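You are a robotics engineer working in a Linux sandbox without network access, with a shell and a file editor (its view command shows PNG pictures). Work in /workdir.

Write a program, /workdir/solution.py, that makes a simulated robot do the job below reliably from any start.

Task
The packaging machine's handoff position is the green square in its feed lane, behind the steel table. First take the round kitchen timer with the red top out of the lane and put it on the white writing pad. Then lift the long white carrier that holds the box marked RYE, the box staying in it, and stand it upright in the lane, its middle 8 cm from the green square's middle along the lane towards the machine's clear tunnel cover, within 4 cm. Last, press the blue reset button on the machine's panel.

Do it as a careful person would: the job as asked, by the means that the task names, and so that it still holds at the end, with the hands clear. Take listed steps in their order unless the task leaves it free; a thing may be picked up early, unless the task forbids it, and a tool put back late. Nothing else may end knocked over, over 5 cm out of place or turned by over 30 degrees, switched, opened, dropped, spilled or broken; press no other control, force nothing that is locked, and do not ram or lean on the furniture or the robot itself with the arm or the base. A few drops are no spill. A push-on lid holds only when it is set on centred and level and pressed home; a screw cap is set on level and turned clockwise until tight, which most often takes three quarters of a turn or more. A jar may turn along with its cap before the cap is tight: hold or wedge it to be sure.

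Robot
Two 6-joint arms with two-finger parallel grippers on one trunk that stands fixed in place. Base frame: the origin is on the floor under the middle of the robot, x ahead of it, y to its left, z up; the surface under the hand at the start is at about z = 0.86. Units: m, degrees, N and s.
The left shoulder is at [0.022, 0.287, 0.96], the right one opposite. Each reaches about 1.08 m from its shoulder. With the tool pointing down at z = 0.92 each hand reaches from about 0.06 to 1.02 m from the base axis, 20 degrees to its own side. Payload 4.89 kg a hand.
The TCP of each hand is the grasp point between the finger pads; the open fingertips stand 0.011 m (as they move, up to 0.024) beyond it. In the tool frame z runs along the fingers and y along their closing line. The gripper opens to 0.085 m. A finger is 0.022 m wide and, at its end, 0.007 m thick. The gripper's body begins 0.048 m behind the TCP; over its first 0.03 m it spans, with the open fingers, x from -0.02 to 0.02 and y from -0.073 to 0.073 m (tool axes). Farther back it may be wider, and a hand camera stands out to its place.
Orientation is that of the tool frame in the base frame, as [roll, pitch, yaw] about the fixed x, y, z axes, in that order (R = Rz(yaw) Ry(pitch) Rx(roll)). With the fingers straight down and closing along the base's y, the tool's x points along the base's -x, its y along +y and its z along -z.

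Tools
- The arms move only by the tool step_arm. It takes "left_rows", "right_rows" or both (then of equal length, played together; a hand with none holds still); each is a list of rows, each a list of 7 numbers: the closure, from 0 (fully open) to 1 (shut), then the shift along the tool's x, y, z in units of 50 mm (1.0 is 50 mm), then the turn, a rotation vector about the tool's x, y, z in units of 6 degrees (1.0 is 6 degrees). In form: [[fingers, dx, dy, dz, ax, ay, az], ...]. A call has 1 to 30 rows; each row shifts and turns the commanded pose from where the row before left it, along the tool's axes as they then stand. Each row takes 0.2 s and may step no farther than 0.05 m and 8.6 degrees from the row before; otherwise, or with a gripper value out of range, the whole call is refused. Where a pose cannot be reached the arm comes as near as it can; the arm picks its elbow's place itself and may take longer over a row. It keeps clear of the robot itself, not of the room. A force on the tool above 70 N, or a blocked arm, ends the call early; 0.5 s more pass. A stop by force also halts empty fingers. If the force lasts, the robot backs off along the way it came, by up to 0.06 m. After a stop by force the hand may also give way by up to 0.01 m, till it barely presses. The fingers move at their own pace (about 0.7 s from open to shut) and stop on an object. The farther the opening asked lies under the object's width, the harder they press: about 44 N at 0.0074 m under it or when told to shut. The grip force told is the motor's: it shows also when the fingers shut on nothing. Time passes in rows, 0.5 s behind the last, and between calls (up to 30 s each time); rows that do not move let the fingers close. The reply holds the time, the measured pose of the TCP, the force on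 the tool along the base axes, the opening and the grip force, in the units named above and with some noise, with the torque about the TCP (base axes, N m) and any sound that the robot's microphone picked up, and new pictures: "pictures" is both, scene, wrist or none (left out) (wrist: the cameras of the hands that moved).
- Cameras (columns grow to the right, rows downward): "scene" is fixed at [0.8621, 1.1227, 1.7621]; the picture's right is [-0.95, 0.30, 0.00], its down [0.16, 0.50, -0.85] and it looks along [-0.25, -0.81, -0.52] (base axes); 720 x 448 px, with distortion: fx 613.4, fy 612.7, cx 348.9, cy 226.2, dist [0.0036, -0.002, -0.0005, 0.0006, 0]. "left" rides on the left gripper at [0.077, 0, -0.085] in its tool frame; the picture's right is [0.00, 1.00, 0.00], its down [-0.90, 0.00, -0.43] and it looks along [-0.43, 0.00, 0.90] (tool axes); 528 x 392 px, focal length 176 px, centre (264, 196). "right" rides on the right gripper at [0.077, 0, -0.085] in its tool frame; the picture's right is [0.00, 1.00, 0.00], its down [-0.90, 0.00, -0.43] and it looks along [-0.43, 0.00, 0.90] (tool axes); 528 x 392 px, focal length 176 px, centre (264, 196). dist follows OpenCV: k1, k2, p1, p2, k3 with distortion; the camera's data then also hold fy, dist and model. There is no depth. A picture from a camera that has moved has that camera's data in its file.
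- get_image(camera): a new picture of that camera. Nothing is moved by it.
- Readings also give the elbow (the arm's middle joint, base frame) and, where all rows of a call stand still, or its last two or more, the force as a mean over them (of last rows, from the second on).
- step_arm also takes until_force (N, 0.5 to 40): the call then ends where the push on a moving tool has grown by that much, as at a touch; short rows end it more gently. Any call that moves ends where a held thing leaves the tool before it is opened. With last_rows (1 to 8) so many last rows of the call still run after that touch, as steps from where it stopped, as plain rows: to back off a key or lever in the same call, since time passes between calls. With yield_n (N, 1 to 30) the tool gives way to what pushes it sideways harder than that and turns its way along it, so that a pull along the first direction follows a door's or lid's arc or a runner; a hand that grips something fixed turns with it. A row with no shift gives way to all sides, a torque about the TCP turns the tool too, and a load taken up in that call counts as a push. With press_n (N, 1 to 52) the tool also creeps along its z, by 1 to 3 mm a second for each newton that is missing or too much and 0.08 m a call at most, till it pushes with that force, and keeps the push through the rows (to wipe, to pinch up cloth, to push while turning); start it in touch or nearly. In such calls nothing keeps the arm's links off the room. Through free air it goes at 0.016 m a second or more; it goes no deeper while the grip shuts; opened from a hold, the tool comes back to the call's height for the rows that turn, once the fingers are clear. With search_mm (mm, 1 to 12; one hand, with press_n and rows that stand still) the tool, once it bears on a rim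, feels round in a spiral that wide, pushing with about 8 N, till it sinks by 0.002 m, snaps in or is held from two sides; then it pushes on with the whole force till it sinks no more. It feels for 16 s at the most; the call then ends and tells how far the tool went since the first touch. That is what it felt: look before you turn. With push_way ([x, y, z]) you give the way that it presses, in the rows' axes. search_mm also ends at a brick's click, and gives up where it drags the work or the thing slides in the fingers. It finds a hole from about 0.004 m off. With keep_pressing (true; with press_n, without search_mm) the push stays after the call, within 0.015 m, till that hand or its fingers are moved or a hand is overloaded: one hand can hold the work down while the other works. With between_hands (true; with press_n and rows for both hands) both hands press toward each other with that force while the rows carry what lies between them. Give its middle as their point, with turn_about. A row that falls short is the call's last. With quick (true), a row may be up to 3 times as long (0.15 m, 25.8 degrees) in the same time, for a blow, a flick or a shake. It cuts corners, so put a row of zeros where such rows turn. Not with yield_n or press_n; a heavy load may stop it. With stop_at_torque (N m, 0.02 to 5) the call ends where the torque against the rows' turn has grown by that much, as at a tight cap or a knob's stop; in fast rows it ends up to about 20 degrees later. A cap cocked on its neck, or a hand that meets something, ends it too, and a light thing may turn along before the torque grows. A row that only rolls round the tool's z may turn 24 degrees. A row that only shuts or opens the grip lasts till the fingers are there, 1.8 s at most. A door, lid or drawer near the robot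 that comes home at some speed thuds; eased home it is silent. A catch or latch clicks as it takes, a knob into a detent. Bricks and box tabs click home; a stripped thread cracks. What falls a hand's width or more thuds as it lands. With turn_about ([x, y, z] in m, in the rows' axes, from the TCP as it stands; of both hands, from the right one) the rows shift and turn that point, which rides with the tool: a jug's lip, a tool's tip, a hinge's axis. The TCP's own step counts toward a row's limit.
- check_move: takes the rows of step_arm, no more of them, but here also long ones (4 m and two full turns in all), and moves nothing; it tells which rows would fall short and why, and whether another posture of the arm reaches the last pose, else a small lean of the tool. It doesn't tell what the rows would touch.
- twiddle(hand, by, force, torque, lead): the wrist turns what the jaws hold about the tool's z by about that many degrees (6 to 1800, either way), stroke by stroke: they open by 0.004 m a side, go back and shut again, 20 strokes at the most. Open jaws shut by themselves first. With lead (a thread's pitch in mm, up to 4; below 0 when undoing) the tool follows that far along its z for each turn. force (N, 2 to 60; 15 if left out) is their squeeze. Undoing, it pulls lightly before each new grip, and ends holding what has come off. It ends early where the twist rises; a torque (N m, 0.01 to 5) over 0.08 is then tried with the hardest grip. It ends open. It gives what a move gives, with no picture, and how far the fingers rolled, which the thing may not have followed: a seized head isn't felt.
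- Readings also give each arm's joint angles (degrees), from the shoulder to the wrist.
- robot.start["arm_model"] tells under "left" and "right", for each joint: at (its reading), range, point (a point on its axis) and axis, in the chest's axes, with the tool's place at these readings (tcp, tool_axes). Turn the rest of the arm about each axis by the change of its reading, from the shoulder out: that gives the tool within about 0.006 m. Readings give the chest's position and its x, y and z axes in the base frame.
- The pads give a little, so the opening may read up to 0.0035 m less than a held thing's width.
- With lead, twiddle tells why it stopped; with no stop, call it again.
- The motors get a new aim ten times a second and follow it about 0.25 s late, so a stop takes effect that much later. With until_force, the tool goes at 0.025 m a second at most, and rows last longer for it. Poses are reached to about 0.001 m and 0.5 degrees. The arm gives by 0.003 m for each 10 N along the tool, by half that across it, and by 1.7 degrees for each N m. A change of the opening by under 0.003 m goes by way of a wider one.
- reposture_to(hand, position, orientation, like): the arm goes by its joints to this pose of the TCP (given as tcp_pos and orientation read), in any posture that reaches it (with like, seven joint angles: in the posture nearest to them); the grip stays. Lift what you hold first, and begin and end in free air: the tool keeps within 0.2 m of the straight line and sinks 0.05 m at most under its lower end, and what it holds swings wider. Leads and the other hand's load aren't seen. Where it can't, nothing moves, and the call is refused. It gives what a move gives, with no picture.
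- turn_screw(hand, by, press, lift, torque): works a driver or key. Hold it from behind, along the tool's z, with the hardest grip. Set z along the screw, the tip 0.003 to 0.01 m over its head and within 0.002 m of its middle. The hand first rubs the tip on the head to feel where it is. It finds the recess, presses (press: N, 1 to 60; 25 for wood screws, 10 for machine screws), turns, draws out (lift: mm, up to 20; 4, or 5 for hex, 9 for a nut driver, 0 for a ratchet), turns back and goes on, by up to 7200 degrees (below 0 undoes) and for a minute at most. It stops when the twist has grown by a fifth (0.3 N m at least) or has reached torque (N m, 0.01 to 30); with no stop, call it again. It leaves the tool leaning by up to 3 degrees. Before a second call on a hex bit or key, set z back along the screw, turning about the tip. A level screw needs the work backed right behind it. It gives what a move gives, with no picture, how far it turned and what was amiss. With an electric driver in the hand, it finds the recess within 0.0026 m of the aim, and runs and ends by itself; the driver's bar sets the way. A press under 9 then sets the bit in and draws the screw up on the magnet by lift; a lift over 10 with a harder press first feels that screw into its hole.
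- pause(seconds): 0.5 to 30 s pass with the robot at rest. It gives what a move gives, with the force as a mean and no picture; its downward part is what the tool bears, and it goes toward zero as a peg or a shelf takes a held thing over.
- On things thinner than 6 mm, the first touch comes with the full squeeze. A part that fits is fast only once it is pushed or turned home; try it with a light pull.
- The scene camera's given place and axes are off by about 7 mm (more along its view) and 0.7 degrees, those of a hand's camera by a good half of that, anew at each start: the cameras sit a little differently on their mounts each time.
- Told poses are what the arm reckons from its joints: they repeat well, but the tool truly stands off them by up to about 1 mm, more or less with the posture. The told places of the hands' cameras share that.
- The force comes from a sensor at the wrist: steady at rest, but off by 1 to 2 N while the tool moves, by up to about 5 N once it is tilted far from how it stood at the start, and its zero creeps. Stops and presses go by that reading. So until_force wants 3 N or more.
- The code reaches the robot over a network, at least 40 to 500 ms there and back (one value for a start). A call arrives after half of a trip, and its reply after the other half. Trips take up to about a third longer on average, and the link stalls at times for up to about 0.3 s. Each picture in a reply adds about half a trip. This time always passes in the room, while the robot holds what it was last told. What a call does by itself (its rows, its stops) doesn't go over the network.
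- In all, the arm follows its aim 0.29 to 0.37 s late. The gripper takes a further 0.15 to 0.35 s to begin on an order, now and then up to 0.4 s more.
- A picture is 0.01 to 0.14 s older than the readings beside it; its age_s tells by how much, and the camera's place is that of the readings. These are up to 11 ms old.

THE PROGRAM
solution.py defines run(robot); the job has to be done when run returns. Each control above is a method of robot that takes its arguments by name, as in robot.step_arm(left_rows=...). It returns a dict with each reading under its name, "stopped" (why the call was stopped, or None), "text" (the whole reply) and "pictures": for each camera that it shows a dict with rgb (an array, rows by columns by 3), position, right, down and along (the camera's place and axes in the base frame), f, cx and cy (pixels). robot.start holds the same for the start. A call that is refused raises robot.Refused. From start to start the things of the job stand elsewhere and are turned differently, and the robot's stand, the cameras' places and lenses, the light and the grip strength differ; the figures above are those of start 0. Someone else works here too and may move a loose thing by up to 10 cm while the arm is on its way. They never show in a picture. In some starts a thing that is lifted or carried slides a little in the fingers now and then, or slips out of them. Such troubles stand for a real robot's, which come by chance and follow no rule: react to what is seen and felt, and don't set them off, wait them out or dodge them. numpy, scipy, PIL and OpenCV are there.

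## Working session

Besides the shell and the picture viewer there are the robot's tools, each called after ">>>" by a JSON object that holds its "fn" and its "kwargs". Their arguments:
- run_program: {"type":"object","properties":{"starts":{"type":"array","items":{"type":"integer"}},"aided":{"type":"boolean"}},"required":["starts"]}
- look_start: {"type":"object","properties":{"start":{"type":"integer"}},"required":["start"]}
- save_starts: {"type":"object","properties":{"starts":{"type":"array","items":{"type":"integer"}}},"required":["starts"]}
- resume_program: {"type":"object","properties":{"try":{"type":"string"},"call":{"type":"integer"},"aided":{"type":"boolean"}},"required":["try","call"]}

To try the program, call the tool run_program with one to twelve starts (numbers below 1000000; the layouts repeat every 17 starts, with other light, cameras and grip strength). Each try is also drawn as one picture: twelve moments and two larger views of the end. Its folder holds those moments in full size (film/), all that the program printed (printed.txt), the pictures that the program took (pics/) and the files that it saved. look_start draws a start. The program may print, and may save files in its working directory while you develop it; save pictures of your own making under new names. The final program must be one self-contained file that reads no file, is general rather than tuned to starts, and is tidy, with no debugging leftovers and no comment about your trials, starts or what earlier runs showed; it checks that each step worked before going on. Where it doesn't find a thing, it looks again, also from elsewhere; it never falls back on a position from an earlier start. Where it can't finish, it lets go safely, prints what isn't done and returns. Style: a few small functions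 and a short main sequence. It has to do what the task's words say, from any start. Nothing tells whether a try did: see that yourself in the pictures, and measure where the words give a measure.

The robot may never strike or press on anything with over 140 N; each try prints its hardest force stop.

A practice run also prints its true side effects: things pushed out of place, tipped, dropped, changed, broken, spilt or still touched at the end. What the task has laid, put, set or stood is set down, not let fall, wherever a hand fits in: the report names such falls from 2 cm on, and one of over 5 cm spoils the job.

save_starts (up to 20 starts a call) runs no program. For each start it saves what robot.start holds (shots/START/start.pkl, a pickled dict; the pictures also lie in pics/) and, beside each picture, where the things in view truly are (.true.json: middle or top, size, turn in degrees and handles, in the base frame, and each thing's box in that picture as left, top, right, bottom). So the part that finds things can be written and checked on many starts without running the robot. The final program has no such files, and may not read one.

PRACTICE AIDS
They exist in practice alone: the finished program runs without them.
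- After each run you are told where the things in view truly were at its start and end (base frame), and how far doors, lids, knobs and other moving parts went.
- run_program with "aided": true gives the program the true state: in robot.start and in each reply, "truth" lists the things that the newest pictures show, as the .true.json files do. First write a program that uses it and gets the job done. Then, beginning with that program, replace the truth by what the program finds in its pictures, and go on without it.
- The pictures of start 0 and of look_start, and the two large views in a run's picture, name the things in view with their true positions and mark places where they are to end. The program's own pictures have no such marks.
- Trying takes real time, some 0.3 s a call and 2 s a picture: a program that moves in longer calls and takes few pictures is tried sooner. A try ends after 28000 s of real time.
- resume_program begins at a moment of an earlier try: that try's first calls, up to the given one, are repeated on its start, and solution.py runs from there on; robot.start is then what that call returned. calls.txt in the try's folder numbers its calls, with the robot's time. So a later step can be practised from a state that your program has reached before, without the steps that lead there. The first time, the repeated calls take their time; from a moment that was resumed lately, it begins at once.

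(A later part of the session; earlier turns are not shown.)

>>> {"fn": "run_program", "kwargs": {"starts": [200,201,202,203,204,205,206,207,208,209,210,211]}}

```text
start 200: the program ran to its end; ended at 132 s after 69 calls; force stops 0; side effects: none; picture: runs/020_start200/film.png
truly, at the start (base frame, m): kitchen timer middle [0.912, -0.311, 0.917], turned 22.0 degrees; writing pad middle [0.322, 0.043, 0.864], turned 40.0 degrees; walled loaf carrier middle [0.545, -0.145, 0.929], turned 0.0 degrees; packaging machine handoff position top [0.88, -0.27, 0.9], turned -90.0 degrees; packaging machine reset button middle [1.054, -0.03, 1.04], slid to -0.0 (shut 0.0, open 0.004); small white bread box middle [0.62, 0.216, 0.915], turned -92.0 degrees; small rye bread box middle [0.55, -0.144, 0.92], turned -90.0 degrees; bread block middle [0.6, -0.6, 0.919]
truly, at the end (base frame, m): kitchen timer middle [0.32, 0.041, 0.885], turned 48.0 degrees; writing pad middle [0.322, 0.043, 0.864], turned 40.0 degrees; walled loaf carrier middle [0.881, -0.191, 0.969], turned 0.0 degrees; packaging machine handoff position top [0.88, -0.27, 0.9], turned -90.0 degrees; packaging machine reset button middle [1.054, -0.03, 1.04], slid to -0.0 (shut 0.0, open 0.004); bread block middle [0.6, -0.6, 0.919]; tunnel guard lid middle [0.753, 0.55, 1.039], turned to -0.0 degrees (shut 0.0, open 195.0)
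truly, parts that move: packaging machine reset button slides from 0 (shut) to 4 (open) mm: -0 at the start, -0 to 3.5 on the way, -0 at the end; tunnel guard lid turns from 0 (shut) to 195 (open) degrees: -0 at the start, -0 to -0 on the way, -0 at the end; tool drawer slides from 0 (shut) to 360 (open) mm: 0 at the start, 0 to 0 on the way, 0 at the end; dial turns from 0 (shut) to 355 (open) degrees: 0 at the start, 0 to 0 on the way, 0 at the end; packaging machine emergency stop slides from 0 (shut) to 8 (open) mm: 0 at the start, 0 to 0 on the way, 0 at the end; feed pusher slides from 0 (shut) to 1280 (open) mm: 0 at the start, 0 to 0 on the way, 0 at the end; packaging machine start button slides from 0 (shut) to 4 (open) mm: -0 at the start, -0 to -0 on the way, -0 at the end; counter clear button slides from 0 (shut) to 4 (open) mm: -0 at the start, -0 to -0 on the way, -0 at the end

start 201: the program ran to its end; ended at 131 s after 80 calls; force stops 0; side effects: none; picture: runs/020_start201/film.png
truly, at the start (base frame, m): kitchen timer middle [0.917, -0.27, 0.917], turned -70.0 degrees; writing pad middle [0.318, 0.069, 0.864], turned -114.0 degrees; walled loaf carrier middle [0.545, -0.151, 0.929], turned 0.0 degrees; packaging machine handoff position top [0.88, -0.27, 0.9], turned -90.0 degrees; packaging machine reset button middle [1.054, -0.03, 1.04], slid to -0.0 (shut 0.0, open 0.004); small rye bread box middle [0.55, -0.15, 0.92], turned -90.0 degrees; bread block middle [0.6, -0.6, 0.919]; small white bread box middle [0.62, 0.21, 0.915], turned -92.0 degrees
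truly, at the end (base frame, m): kitchen timer middle [0.318, 0.071, 0.885], turned -50.0 degrees; writing pad middle [0.318, 0.069, 0.864], turned -114.0 degrees; walled loaf carrier middle [0.877, -0.189, 0.969], turned 0.0 degrees; packaging machine reset button middle [1.054, -0.03, 1.04], slid to -0.0 (shut 0.0, open 0.004); bread block middle [0.6, -0.6, 0.919]; tunnel guard lid middle [0.753, 0.55, 1.039], turned to -0.0 degrees (shut 0.0, open 195.0)
truly, parts that move: packaging machine reset button slides from 0 (shut) to 4 (open) mm: -0 at the start, -0 to 3.4 on the way, -0 at the end; tunnel guard lid turns from 0 (shut) to 195 (open) degrees: -0 at the start, -0 to -0 on the way, -0 at the end; tool drawer slides from 0 (shut) to 360 (open) mm: 0 at the start, 0 to 0 on the way, 0 at the end; dial turns from 0 (shut) to 355 (open) degrees: 0 at the start, 0 to 0.4 on the way, 0.4 at the end; packaging machine emergency stop slides from 0 (shut) to 8 (open) mm: 0 at the start, 0 to 0 on the way, 0 at the end; feed pusher slides from 0 (shut) to 1280 (open) mm: 0 at the start, 0 to 0 on the way, 0 at the end; packaging machine start button slides from 0 (shut) to 4 (open) mm: -0 at the start, -0 to -0 on the way, -0 at the end; packaging machine stop button slides from 0 (shut) to 4 (open) mm: -0 at the start, -0 to -0 on the way, -0 at the end

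start 202: the program ran to its end; ended at 153 s after 87 calls; force stops 0; side effects: none; picture: runs/020_start202/film.png
truly, at the start (base frame, m): kitchen timer middle [0.83, -0.201, 0.917], turned 153.0 degrees; writing pad middle [0.334, 0.164, 0.864], turned -5.0 degrees; walled loaf carrier middle [0.51, -0.201, 0.929], turned 0.0 degrees; packaging machine handoff position top [0.88, -0.27, 0.9], turned -90.0 degrees; packaging machine reset button middle [1.054, -0.03, 1.04], slid to -0.0 (shut 0.0, open 0.004); small rye bread box middle [0.515, -0.2, 0.92], turned -90.0 degrees; bread block middle [0.6, -0.6, 0.919]; dial middle [0.83, -0.201, 0.948], turned to 0.0 degrees (shut 0.0, open 355.0); small white bread box middle [0.585, 0.16, 0.915], turned -92.0 degrees; feed pusher middle [0.913, -0.429, 0.949], slid to 0.0 (shut 0.0, open 1.28)
truly, at the end (base frame, m): kitchen timer middle [0.333, 0.165, 0.885], turned 122.0 degrees; writing pad middle [0.334, 0.164, 0.864], turned -5.0 degrees; walled loaf carrier middle [0.877, -0.192, 0.969], turned 0.0 degrees; packaging machine reset button middle [1.054, -0.03, 1.04], slid to -0.0 (shut 0.0, open 0.004); bread block middle [0.6, -0.6, 0.919]; tunnel guard lid middle [0.753, 0.55, 1.039], turned to -0.0 degrees (shut 0.0, open 195.0)
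truly, parts that move: packaging machine reset button slides from 0 (shut) to 4 (open) mm: -0 at the start, -0 to 3.4 on the way, -0 at the end; dial turns from 0 (shut) to 355 (open) degrees: 0 at the start, 0 to 0.3 on the way, 0.2 at the end; feed pusher slides from 0 (shut) to 1280 (open) mm: 0 at the start, 0 to 0 on the way, 0 at the end; tunnel guard lid turns from 0 (shut) to 195 (open) degrees: -0 at the start, -0 to -0 on the way, -0 at the end; packaging machine emergency stop slides from 0 (shut) to 8 (open) mm: 0 at the start, 0 to 0 on the way, 0 at the end; packaging machine start button slides from 0 (shut) to 4 (open) mm: -0 at the start, -0 to -0 on the way, -0 at the end; packaging machine stop button slides from 0 (shut) to 4 (open) mm: -0 at the start, -0 to -0 on the way, -0 at the end; counter clear button slides from 0 (shut) to 4 (open) mm: -0 at the start, -0 to -0 on the way, -0 at the end

start 203: the program ran to its end; ended at 130 s after 80 calls; force stops 0; side effects: none; picture: runs/020_start203/film.png
truly, at the start (base frame, m): kitchen timer middle [0.903, -0.188, 0.917], turned -9.0 degrees; writing pad middle [0.39, 0.214, 0.864], turned 3.0 degrees; walled loaf carrier middle [0.491, -0.151, 0.929], turned 0.0 degrees; packaging machine handoff position top [0.88, -0.22, 0.9], turned -90.0 degrees; packaging machine reset button middle [1.054, 0.02, 1.04], slid to -0.0 (shut 0.0, open 0.004); small white bread box middle [0.566, 0.21, 0.915], turned -92.0 degrees; small rye bread box middle [0.496, -0.15, 0.92], turned -90.0 degrees
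truly, at the end (base frame, m): kitchen timer middle [0.39, 0.214, 0.885], turned 12.0 degrees; writing pad middle [0.39, 0.214, 0.864], turned 3.0 degrees; walled loaf carrier middle [0.88, -0.138, 0.969], turned 0.0 degrees; packaging machine handoff position top [0.88, -0.22, 0.9], turned -90.0 degrees; packaging machine reset button middle [1.054, 0.02, 1.04], slid to -0.0 (shut 0.0, open 0.004); bread block middle [0.6, -0.55, 0.919]; tunnel guard lid middle [0.753, 0.6, 1.039], turned to -0.0 degrees (shut 0.0, open 195.0)
truly, parts that move: packaging machine reset button slides from 0 (shut) to 4 (open) mm: -0 at the start, -0 to 3.3 on the way, -0 at the end; tunnel guard lid turns from 0 (shut) to 195 (open) degrees: -0 at the start, -0 to -0 on the way, -0 at the end; dial turns from 0 (shut) to 355 (open) degrees: 0 at the start, 0 to 0.2 on the way, 0.1 at the end; packaging machine emergency stop slides from 0 (shut) to 8 (open) mm: 0 at the start, 0 to 0 on the way, 0 at the end; feed pusher slides from 0 (shut) to 1280 (open) mm: 0 at the start, 0 to 0 on the way, 0 at the end; packaging machine start button slides from 0 (shut) to 4 (open) mm: -0 at the start, -0 to -0 on the way, -0 at the end; packaging machine stop button slides from 0 (shut) to 4 (open) mm: -0 at the start, -0 to -0 on the way, -0 at the end; counter clear button slides from 0 (shut) to 4 (open) mm: -0 at the start, -0 to -0 on the way, -0 at the end

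start 204: the program ran to its end; ended at 194 s after 101 calls; force stops 0; side effects: none; picture: runs/020_start204/film.png
truly, at the start (base frame, m): kitchen timer middle [0.909, -0.264, 0.917], turned -173.0 degrees; writing pad middle [0.28, 0.215, 0.864], turned 8.0 degrees; walled loaf carrier middle [0.462, -0.151, 0.929], turned 0.0 degrees; packaging machine handoff position top [0.88, -0.22, 0.9], turned -90.0 degrees; packaging machine reset button middle [1.054, 0.02, 1.04], slid to -0.0 (shut 0.0, open 0.004); bread block middle [0.6, -0.55, 0.919]; small white bread box middle [0.537, 0.21, 0.915], turned -92.0 degrees; small rye bread box middle [0.467, -0.15, 0.92], turned -90.0 degrees; supply drawer middle [0.374, -0.69, 0.743], slid to 0.0 (shut 0.0, open 0.36)
truly, at the end (base frame, m): kitchen timer middle [0.281, 0.217, 0.885], turned 177.0 degrees; writing pad middle [0.28, 0.215, 0.864], turned 8.0 degrees; walled loaf carrier middle [0.877, -0.141, 0.969], turned 1.0 degrees; packaging machine reset button middle [1.054, 0.02, 1.04], slid to -0.0 (shut 0.0, open 0.004); bread block middle [0.6, -0.55, 0.919]; tunnel guard lid middle [0.753, 0.6, 1.039], turned to -0.0 degrees (shut 0.0, open 195.0)
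truly, parts that move: packaging machine reset button slides from 0 (shut) to 4 (open) mm: -0 at the start, -0 to 3.2 on the way, -0 at the end; supply drawer slides from 0 (shut) to 360 (open) mm: 0 at the start, 0 to 0 on the way, 0 at the end; tunnel guard lid turns from 0 (shut) to 195 (open) degrees: -0 at the start, -0 to -0 on the way, -0 at the end; tool drawer slides from 0 (shut) to 360 (open) mm: 0 at the start, 0 to 0 on the way, 0 at the end; dial turns from 0 (shut) to 355 (open) degrees: 0 at the start, 0 to 0.4 on the way, 0.2 at the end; packaging machine emergency stop slides from 0 (shut) to 8 (open) mm: 0 at the start, 0 to 0 on the way, 0 at the end; feed pusher slides from 0 (shut) to 1280 (open) mm: 0 at the start, 0 to 0 on the way, 0 at the end; packaging machine start button slides from 0 (shut) to 4 (open) mm: -0 at the start, -0 to -0 on the way, -0 at the end

start 205: the program ran to its end; ended at 175 s after 94 calls; force stops 0; side effects: none; picture: runs/020_start205/film.png
truly, at the start (base frame, m): kitchen timer middle [0.915, -0.294, 0.917], turned -124.0 degrees; writing pad middle [0.303, 0.149, 0.864], turned 149.0 degrees; walled loaf carrier middle [0.545, -0.116, 0.929], turned 0.0 degrees; packaging machine handoff position top [0.88, -0.27, 0.9], turned -90.0 degrees; packaging machine reset button middle [1.054, -0.03, 1.04], slid to -0.0 (shut 0.0, open 0.004); small rye bread box middle [0.55, -0.115, 0.92], turned -90.0 degrees; bread block middle [0.6, -0.6, 0.919]
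truly, at the end (base frame, m): kitchen timer middle [0.304, 0.15, 0.885], turned -89.0 degrees; writing pad middle [0.303, 0.149, 0.864], turned 149.0 degrees; walled loaf carrier middle [0.879, -0.192, 0.969], turned 0.0 degrees; packaging machine handoff position top [0.88, -0.27, 0.9], turned -90.0 degrees; packaging machine reset button middle [1.054, -0.03, 1.04], slid to -0.0 (shut 0.0, open 0.004); bread block middle [0.6, -0.6, 0.919]; tunnel guard lid middle [0.753, 0.55, 1.039], turned to -0.0 degrees (shut 0.0, open 195.0)
truly, parts that move: packaging machine reset button slides from 0 (shut) to 4 (open) mm: -0 at the start, -0 to 3.5 on the way, -0 at the end; tunnel guard lid turns from 0 (shut) to 195 (open) degrees: -0 at the start, -0 to -0 on the way, -0 at the end; tool drawer slides from 0 (shut) to 360 (open) mm: 0 at the start, 0 to 0 on the way, 0 at the end; dial turns from 0 (shut) to 355 (open) degrees: 0 at the start, 0 to 5.9 on the way, 2.7 at the end; packaging machine emergency stop slides from 0 (shut) to 8 (open) mm: 0 at the start, 0 to 0 on the way, 0 at the end; feed pusher slides from 0 (shut) to 1280 (open) mm: 0 at the start, 0 to 0 on the way, 0 at the end; packaging machine start button slides from 0 (shut) to 4 (open) mm: -0 at the start, -0 to -0 on the way, -0 at the end; packaging machine stop button slides from 0 (shut) to 4 (open) mm: -0 at the start, -0 to -0 on the way, -0 at the end

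start 206: the program ran to its end; ended at 159 s after 83 calls; force stops 0; side effects: none; picture: runs/020_start206/film.png
truly, at the start (base frame, m): kitchen timer middle [0.911, -0.39, 0.917], turned -118.0 degrees; writing pad middle [0.296, -0.054, 0.864], turned 102.0 degrees; walled loaf carrier middle [0.612, -0.251, 0.929], turned 0.0 degrees; packaging machine handoff position top [0.88, -0.32, 0.9], turned -90.0 degrees; packaging machine reset button middle [1.054, -0.08, 1.04], slid to -0.0 (shut 0.0, open 0.004); small rye bread box middle [0.617, -0.25, 0.92], turned -90.0 degrees; small white bread box middle [0.687, 0.11, 0.915], turned -92.0 degrees; bread block middle [0.6, -0.65, 0.919]
truly, at the end (base frame, m): kitchen timer middle [0.294, -0.052, 0.885], turned -63.0 degrees; writing pad middle [0.296, -0.054, 0.864], turned 102.0 degrees; walled loaf carrier middle [0.878, -0.239, 0.969], turned 0.0 degrees; packaging machine handoff position top [0.88, -0.32, 0.9], turned -90.0 degrees; packaging machine reset button middle [1.054, -0.08, 1.04], slid to -0.0 (shut 0.0, open 0.004); bread block middle [0.6, -0.65, 0.919]; tunnel guard lid middle [0.753, 0.5, 1.039], turned to -0.0 degrees (shut 0.0, open 195.0)
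truly, parts that move: packaging machine reset button slides from 0 (shut) to 4 (open) mm: -0 at the start, -0 to 3.3 on the way, -0 at the end; tunnel guard lid turns from 0 (shut) to 195 (open) degrees: -0 at the start, -0 to -0 on the way, -0 at the end; tool drawer slides from 0 (shut) to 360 (open) mm: 0 at the start, 0 to 0 on the way, 0 at the end; dial turns from 0 (shut) to 355 (open) degrees: 0 at the start, 0 to 0.7 on the way, 0.7 at the end; packaging machine emergency stop slides from 0 (shut) to 8 (open) mm: 0 at the start, 0 to 0 on the way, 0 at the end; feed pusher slides from 0 (shut) to 1280 (open) mm: 0 at the start, 0 to 0 on the way, 0 at the end; packaging machine start button slides from 0 (shut) to 4 (open) mm: -0 at the start, -0 to -0 on the way, -0 at the end; packaging machine stop button slides from 0 (shut) to 4 (open) mm: -0 at the start, -0 to -0 on the way, -0 at the end

start 207: the program ran to its end; ended at 153 s after 84 calls; force stops 0; side effects: none; picture: runs/020_start207/film.png
truly, at the start (base frame, m): kitchen timer middle [0.909, -0.341, 0.917], turned 132.0 degrees; writing pad middle [0.322, -0.007, 0.864], turned -113.0 degrees; walled loaf carrier middle [0.545, -0.314, 0.929], turned 0.0 degrees; packaging machine handoff position top [0.88, -0.27, 0.9], turned -90.0 degrees; packaging machine reset button middle [1.054, -0.03, 1.04], slid to -0.0 (shut 0.0, open 0.004); small rye bread box middle [0.55, -0.313, 0.92], turned -90.0 degrees; small white bread box middle [0.62, 0.047, 0.915], turned -92.0 degrees; bread block middle [0.6, -0.6, 0.919]; dial middle [0.909, -0.341, 0.948], turned to 0.0 degrees (shut 0.0, open 355.0)
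truly, at the end (base frame, m): kitchen timer middle [0.324, -0.004, 0.885], turned -151.0 degrees; writing pad middle [0.322, -0.007, 0.864], turned -113.0 degrees; walled loaf carrier middle [0.878, -0.187, 0.969], turned 0.0 degrees; packaging machine reset button middle [1.054, -0.03, 1.04], slid to -0.0 (shut 0.0, open 0.004); bread block middle [0.6, -0.6, 0.919]; tunnel guard lid middle [0.753, 0.55, 1.039], turned to -0.0 degrees (shut 0.0, open 195.0)
truly, parts that move: packaging machine reset button slides from 0 (shut) to 4 (open) mm: -0 at the start, -0 to 3.6 on the way, -0 at the end; dial turns from 0 (shut) to 355 (open) degrees: 0 at the start, 0 to 0.1 on the way, 0.1 at the end; tunnel guard lid turns from 0 (shut) to 195 (open) degrees: -0 at the start, -0 to -0 on the way, -0 at the end; tool drawer slides from 0 (shut) to 360 (open) mm: 0 at the start, 0 to 0 on the way, 0 at the end; packaging machine emergency stop slides from 0 (shut) to 8 (open) mm: 0 at the start, 0 to 0 on the way, 0 at the end; feed pusher slides from 0 (shut) to 1280 (open) mm: 0 at the start, 0 to 0 on the way, 0 at the end; packaging machine start button slides from 0 (shut) to 4 (open) mm: -0 at the start, -0 to -0 on the way, -0 at the end; packaging machine stop button slides from 0 (shut) to 4 (open) mm: -0 at the start, -0 to -0 on the way, -0 at the end

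start 208: the program ran to its end; ended at 123 s after 70 calls; force stops 0; side effects: none; picture: runs/020_start208/film.png
truly, at the start (base frame, m): kitchen timer middle [0.885, -0.289, 0.917], turned -48.0 degrees; writing pad middle [0.421, 0.165, 0.864], turned 31.0 degrees; walled loaf carrier middle [0.545, -0.272, 0.929], turned 0.0 degrees; packaging machine handoff position top [0.88, -0.27, 0.9], turned -90.0 degrees; packaging machine reset button middle [1.054, -0.03, 1.04], slid to -0.0 (shut 0.0, open 0.004); small rye bread box middle [0.55, -0.27, 0.92], turned -90.0 degrees; small white bread box middle [0.62, 0.09, 0.915], turned -92.0 degrees
truly, at the end (base frame, m): kitchen timer middle [0.423, 0.165, 0.885], turned -27.0 degrees; writing pad middle [0.421, 0.165, 0.864], turned 31.0 degrees; walled loaf carrier middle [0.876, -0.19, 0.969], turned 1.0 degrees; packaging machine reset button middle [1.054, -0.03, 1.04], slid to -0.0 (shut 0.0, open 0.004); bread block middle [0.6, -0.6, 0.919]; tunnel guard lid middle [0.753, 0.55, 1.039], turned to -0.0 degrees (shut 0.0, open 195.0)
truly, parts that move: packaging machine reset button slides from 0 (shut) to 4 (open) mm: -0 at the start, -0 to 3.4 on the way, -0 at the end; tunnel guard lid turns from 0 (shut) to 195 (open) degrees: -0 at the start, -0 to -0 on the way, -0 at the end; dial turns from 0 (shut) to 355 (open) degrees: 0 at the start, 0 to 0 on the way, -0 at the end; packaging machine emergency stop slides from 0 (shut) to 8 (open) mm: 0 at the start, 0 to 0 on the way, 0 at the end; feed pusher slides from 0 (shut) to 1280 (open) mm: 0 at the start, 0 to 0 on the way, 0 at the end; packaging machine start button slides from 0 (shut) to 4 (open)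 mm: -0 at the start, -0 to -0 on the way, -0 at the end; packaging machine stop button slides from 0 (shut) to 4 (open) mm: -0 at the start, -0 to -0 on the way, -0 at the end; counter clear button slides from 0 (shut) to 4 (open) mm: -0 at the start, -0 to -0 on the way, -0 at the end

start 209: the program ran to its end; ended at 185 s after 94 calls; force stops 0; side effects: none; picture: runs/020_start209/film.png
truly, at the start (base frame, m): kitchen timer middle [0.917, -0.248, 0.917], turned -19.0 degrees; writing pad middle [0.445, 0.08, 0.864], turned 8.0 degrees; walled loaf carrier middle [0.545, -0.243, 0.929], turned 0.0 degrees; packaging machine handoff position top [0.88, -0.22, 0.9], turned -90.0 degrees; packaging machine reset button middle [1.054, 0.02, 1.04], slid to -0.0 (shut 0.0, open 0.004); small rye bread box middle [0.55, -0.241, 0.92], turned -90.0 degrees; small white bread box middle [0.62, 0.119, 0.915], turned -92.0 degrees; bread block middle [0.6, -0.55, 0.919]
truly, at the end (base frame, m): kitchen timer middle [0.447, 0.08, 0.885], turned 64.0 degrees; writing pad middle [0.445, 0.08, 0.864], turned 8.0 degrees; walled loaf carrier middle [0.878, -0.146, 0.969], turned 0.0 degrees; packaging machine reset button middle [1.054, 0.02, 1.04], slid to -0.0 (shut 0.0, open 0.004); bread block middle [0.6, -0.55, 0.919]
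truly, parts that move: packaging machine reset button slides from 0 (shut) to 4 (open) mm: -0 at the start, -0 to 3.5 on the way, -0 at the end; tunnel guard lid turns from 0 (shut) to 195 (open) degrees: -0 at the start, -0 to -0 on the way, -0 at the end; dial turns from 0 (shut) to 355 (open) degrees: 0 at the start, 0 to 1 on the way, -0 at the end; packaging machine emergency stop slides from 0 (shut) to 8 (open) mm: 0 at the start, 0 to 0 on the way, 0 at the end; feed pusher slides from 0 (shut) to 1280 (open) mm: 0 at the start, 0 to 0 on the way, 0 at the end; packaging machine start button slides from 0 (shut) to 4 (open) mm: -0 at the start, -0 to -0 on the way, -0 at the end; packaging machine stop button slides from 0 (shut) to 4 (open) mm: -0 at the start, -0 to -0 on the way, -0 at the end; counter clear button slides from 0 (shut) to 4 (open) mm: -0 at the start, -0 to -0 on the way, -0 at the end

start 210: the program ran to its end; ended at 179 s after 82 calls; force stops 0; side effects: none; picture: runs/020_start210/film.png
truly, at the start (base frame, m): kitchen timer middle [0.873, -0.218, 0.917], turned 16.0 degrees; writing pad middle [0.454, 0.077, 0.864], turned 8.0 degrees; walled loaf carrier middle [0.545, -0.255, 0.929], turned 0.0 degrees; packaging machine handoff position top [0.88, -0.27, 0.9], turned -90.0 degrees; packaging machine reset button middle [1.054, -0.03, 1.04], slid to -0.0 (shut 0.0, open 0.004); small rye bread box middle [0.55, -0.254, 0.92], turned -90.0 degrees; small white bread box middle [0.62, 0.106, 0.915], turned -92.0 degrees; bread block middle [0.6, -0.6, 0.919]
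truly, at the end (base frame, m): kitchen timer middle [0.448, 0.1, 0.885], turned 35.0 degrees; writing pad middle [0.449, 0.102, 0.864], turned 9.0 degrees; walled loaf carrier middle [0.875, -0.192, 0.969], turned 0.0 degrees; packaging machine reset button middle [1.054, -0.03, 1.04], slid to -0.0 (shut 0.0, open 0.004); bread block middle [0.6, -0.6, 0.919]
truly, parts that move: packaging machine reset button slides from 0 (shut) to 4 (open) mm: -0 at the start, -0 to 3.6 on the way, -0 at the end; tunnel guard lid turns from 0 (shut) to 195 (open) degrees: -0 at the start, -0 to -0 on the way, -0 at the end; tool drawer slides from 0 (shut) to 360 (open) mm: 0 at the start, 0 to 0 on the way, 0 at the end; dial turns from 0 (shut) to 355 (open) degrees: 0 at the start, 0 to 0.2 on the way, 0.1 at the end; packaging machine emergency stop slides from 0 (shut) to 8 (open) mm: 0 at the start, 0 to 0 on the way, 0 at the end; feed pusher slides from 0 (shut) to 1280 (open) mm: 0 at the start, 0 to 0 on the way, 0 at the end; packaging machine start button slides from 0 (shut) to 4 (open) mm: -0 at the start, -0 to -0 on the way, -0 at the end; packaging machine stop button slides from 0 (shut) to 4 (open) mm: -0 at the start, -0 to -0 on the way, -0 at the end

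start 211: the program ran to its end; ended at 116 s after 69 calls; force stops 0; side effects: none; picture: runs/020_start211/film.png
truly, at the start (base frame, m): kitchen timer middle [0.847, -0.27, 0.917], turned -120.0 degrees; writing pad middle [0.356, 0.125, 0.864], turned -98.0 degrees; walled loaf carrier middle [0.545, -0.184, 0.929], turned 0.0 degrees; packaging machine handoff position top [0.88, -0.22, 0.9], turned -90.0 degrees; packaging machine reset button middle [1.054, 0.02, 1.04], slid to -0.0 (shut 0.0, open 0.004); small rye bread box middle [0.55, -0.182, 0.92], turned -90.0 degrees; small white bread box middle [0.62, 0.178, 0.915], turned -92.0 degrees
truly, at the end (base frame, m): kitchen timer middle [0.36, 0.126, 0.885], turned -97.0 degrees; writing pad middle [0.356, 0.125, 0.864], turned -98.0 degrees; walled loaf carrier middle [0.88, -0.142, 0.969], turned 1.0 degrees; packaging machine reset button middle [1.054, 0.02, 1.04], slid to -0.0 (shut 0.0, open 0.004); bread block middle [0.6, -0.55, 0.919]; tunnel guard lid middle [0.753, 0.6, 1.039], turned to -0.0 degrees (shut 0.0, open 195.0)
truly, parts that move: packaging machine reset button slides from 0 (shut) to 4 (open) mm: -0 at the start, -0 to 3.4 on the way, -0 at the end; tunnel guard lid turns from 0 (shut) to 195 (open) degrees: -0 at the start, -0 to -0 on the way, -0 at the end; dial turns from 0 (shut) to 355 (open) degrees: 0 at the start, 0 to 0.2 on the way, 0.2 at the end; packaging machine emergency stop slides from 0 (shut) to 8 (open) mm: 0 at the start, 0 to 0 on the way, 0 at the end; feed pusher slides from 0 (shut) to 1280 (open) mm: 0 at the start, 0 to 0 on the way, 0 at the end; packaging machine start button slides from 0 (shut) to 4 (open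) mm: -0 at the start, -0 to -0 on the way, -0 at the end; packaging machine stop button slides from 0 (shut) to 4 (open) mm: -0 at the start, -0 to -0 on the way, -0 at the end; counter clear button slides from 0 (shut) to 4 (open) mm: -0 at the start, -0 to -0 on the way, -0 at the end
```

```bash
cd /workdir && ls runs | tail -20 && ls runs/020_start210 runs/020_start210/pics && cat runs/020_start210/printed.txt && cat runs/020_start210/calls.txt | cut -c1-170
```

```text
018_start25
018_start26
018_start27
019_start25
019_start28
019_start29
019_start30
019_start31
020_start200
020_start201
020_start202
020_start203
020_start204
020_start205
020_start206
020_start207
020_start208
020_start209
020_start210
020_start211
runs/020_start210:
calls.txt
film
film.png
pics
printed.txt
solution.py

runs/020_start210/pics:
000_left.json
000_left.png
000_right.json
000_right.png
000_scene.json
000_scene.png
002_scene.json
002_scene.png
004_right.json
004_right.png
005_scene.json
005_scene.png
007_right.json
007_right.png
008_scene.json
008_scene.png
010_right.json
010_right.png
013_right.json
013_right.png
014_right.json
014_right.png
016_right.json
016_right.png
022_right.json
022_right.png
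032_right.json
032_right.png
043_right.json
043_right.png
046_right.json
046_right.png
050_left.json
050_left.png
051_right.json
051_right.png
067_left.json
067_left.png
068_right.json
068_right.png
088_left.json
088_left.png
089_right.json
089_right.png
094_right.json
094_right.png
097_right.json
097_right.png
1 3.7 s step_arm
2 4.2 s get_image
3 8.0 s step_arm
4 8.4 s get_image
5 9.4 s get_image
6 13.0 s step_arm
7 13.5 s get_image
8 14.6 s get_image
9 17.9 s step_arm
10 18.4 s get_image
11 20.2 s step_arm
12 20.6 s get_image
13 21.4 s get_image
14 23.7 s step_arm
15 24.1 s get_image
16 25.3 s check_move
17 27.2 s step_arm
18 32.0 s step_arm
19 32.4 s get_image
20 35.0 s step_arm
21 37.0 s step_arm
22 38.8 s step_arm
23 41.1 s step_arm
24 44.1 s step_arm
25 47.0 s step_arm
26 49.0 s step_arm
27 49.5 s get_image
28 50.5 s check_move
29 52.0 s step_arm
30 54.0 s step_arm
31 60.3 s step_arm
32 62.6 s step_arm
33 65.4 s step_arm
34 67.3 s step_arm
35 67.9 s get_image
36 70.4 s step_arm
37 70.9 s get_image
38 75.7 s step_arm
39 77.9 s step_arm
40 78.4 s get_image
41 79.1 s get_image
42 83.3 s step_arm
43 87.5 s step_arm
44 89.9 s step_arm
45 91.7 s step_arm
46 93.7 s step_arm
47 95.3 s step_arm
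48 96.9 s step_arm
49 99.6 s step_arm
50 101.8 s step_arm
51 104.0 s step_arm
52 105.4 s step_arm
53 105.8 s get_image
54 106.5 s get_image
55 110.8 s step_arm
56 114.9 s step_arm
57 117.2 s step_arm
58 119.0 s step_arm
59 120.3 s step_arm
60 122.9 s step_arm
61 124.9 s step_arm
62 128.0 s step_arm
63 133.2 s step_arm
64 134.8 s step_arm
65 136.4 s step_arm
66 138.7 s step_arm
67 140.7 s step_arm
68 142.0 s step_arm
69 142.4 s get_image
70 143.1 s get_image
71 150.5 s step_arm
72 152.7 s step_arm
73 156.5 s step_arm
74 157.1 s get_image
75 159.1 s step_arm
76 159.6 s get_image
77 162.6 s step_arm
78 164.8 s step_arm
79 170.1 s step_arm
80 171.9 s step_arm
81 173.9 s step_arm
82 178.6 s step_arm
```

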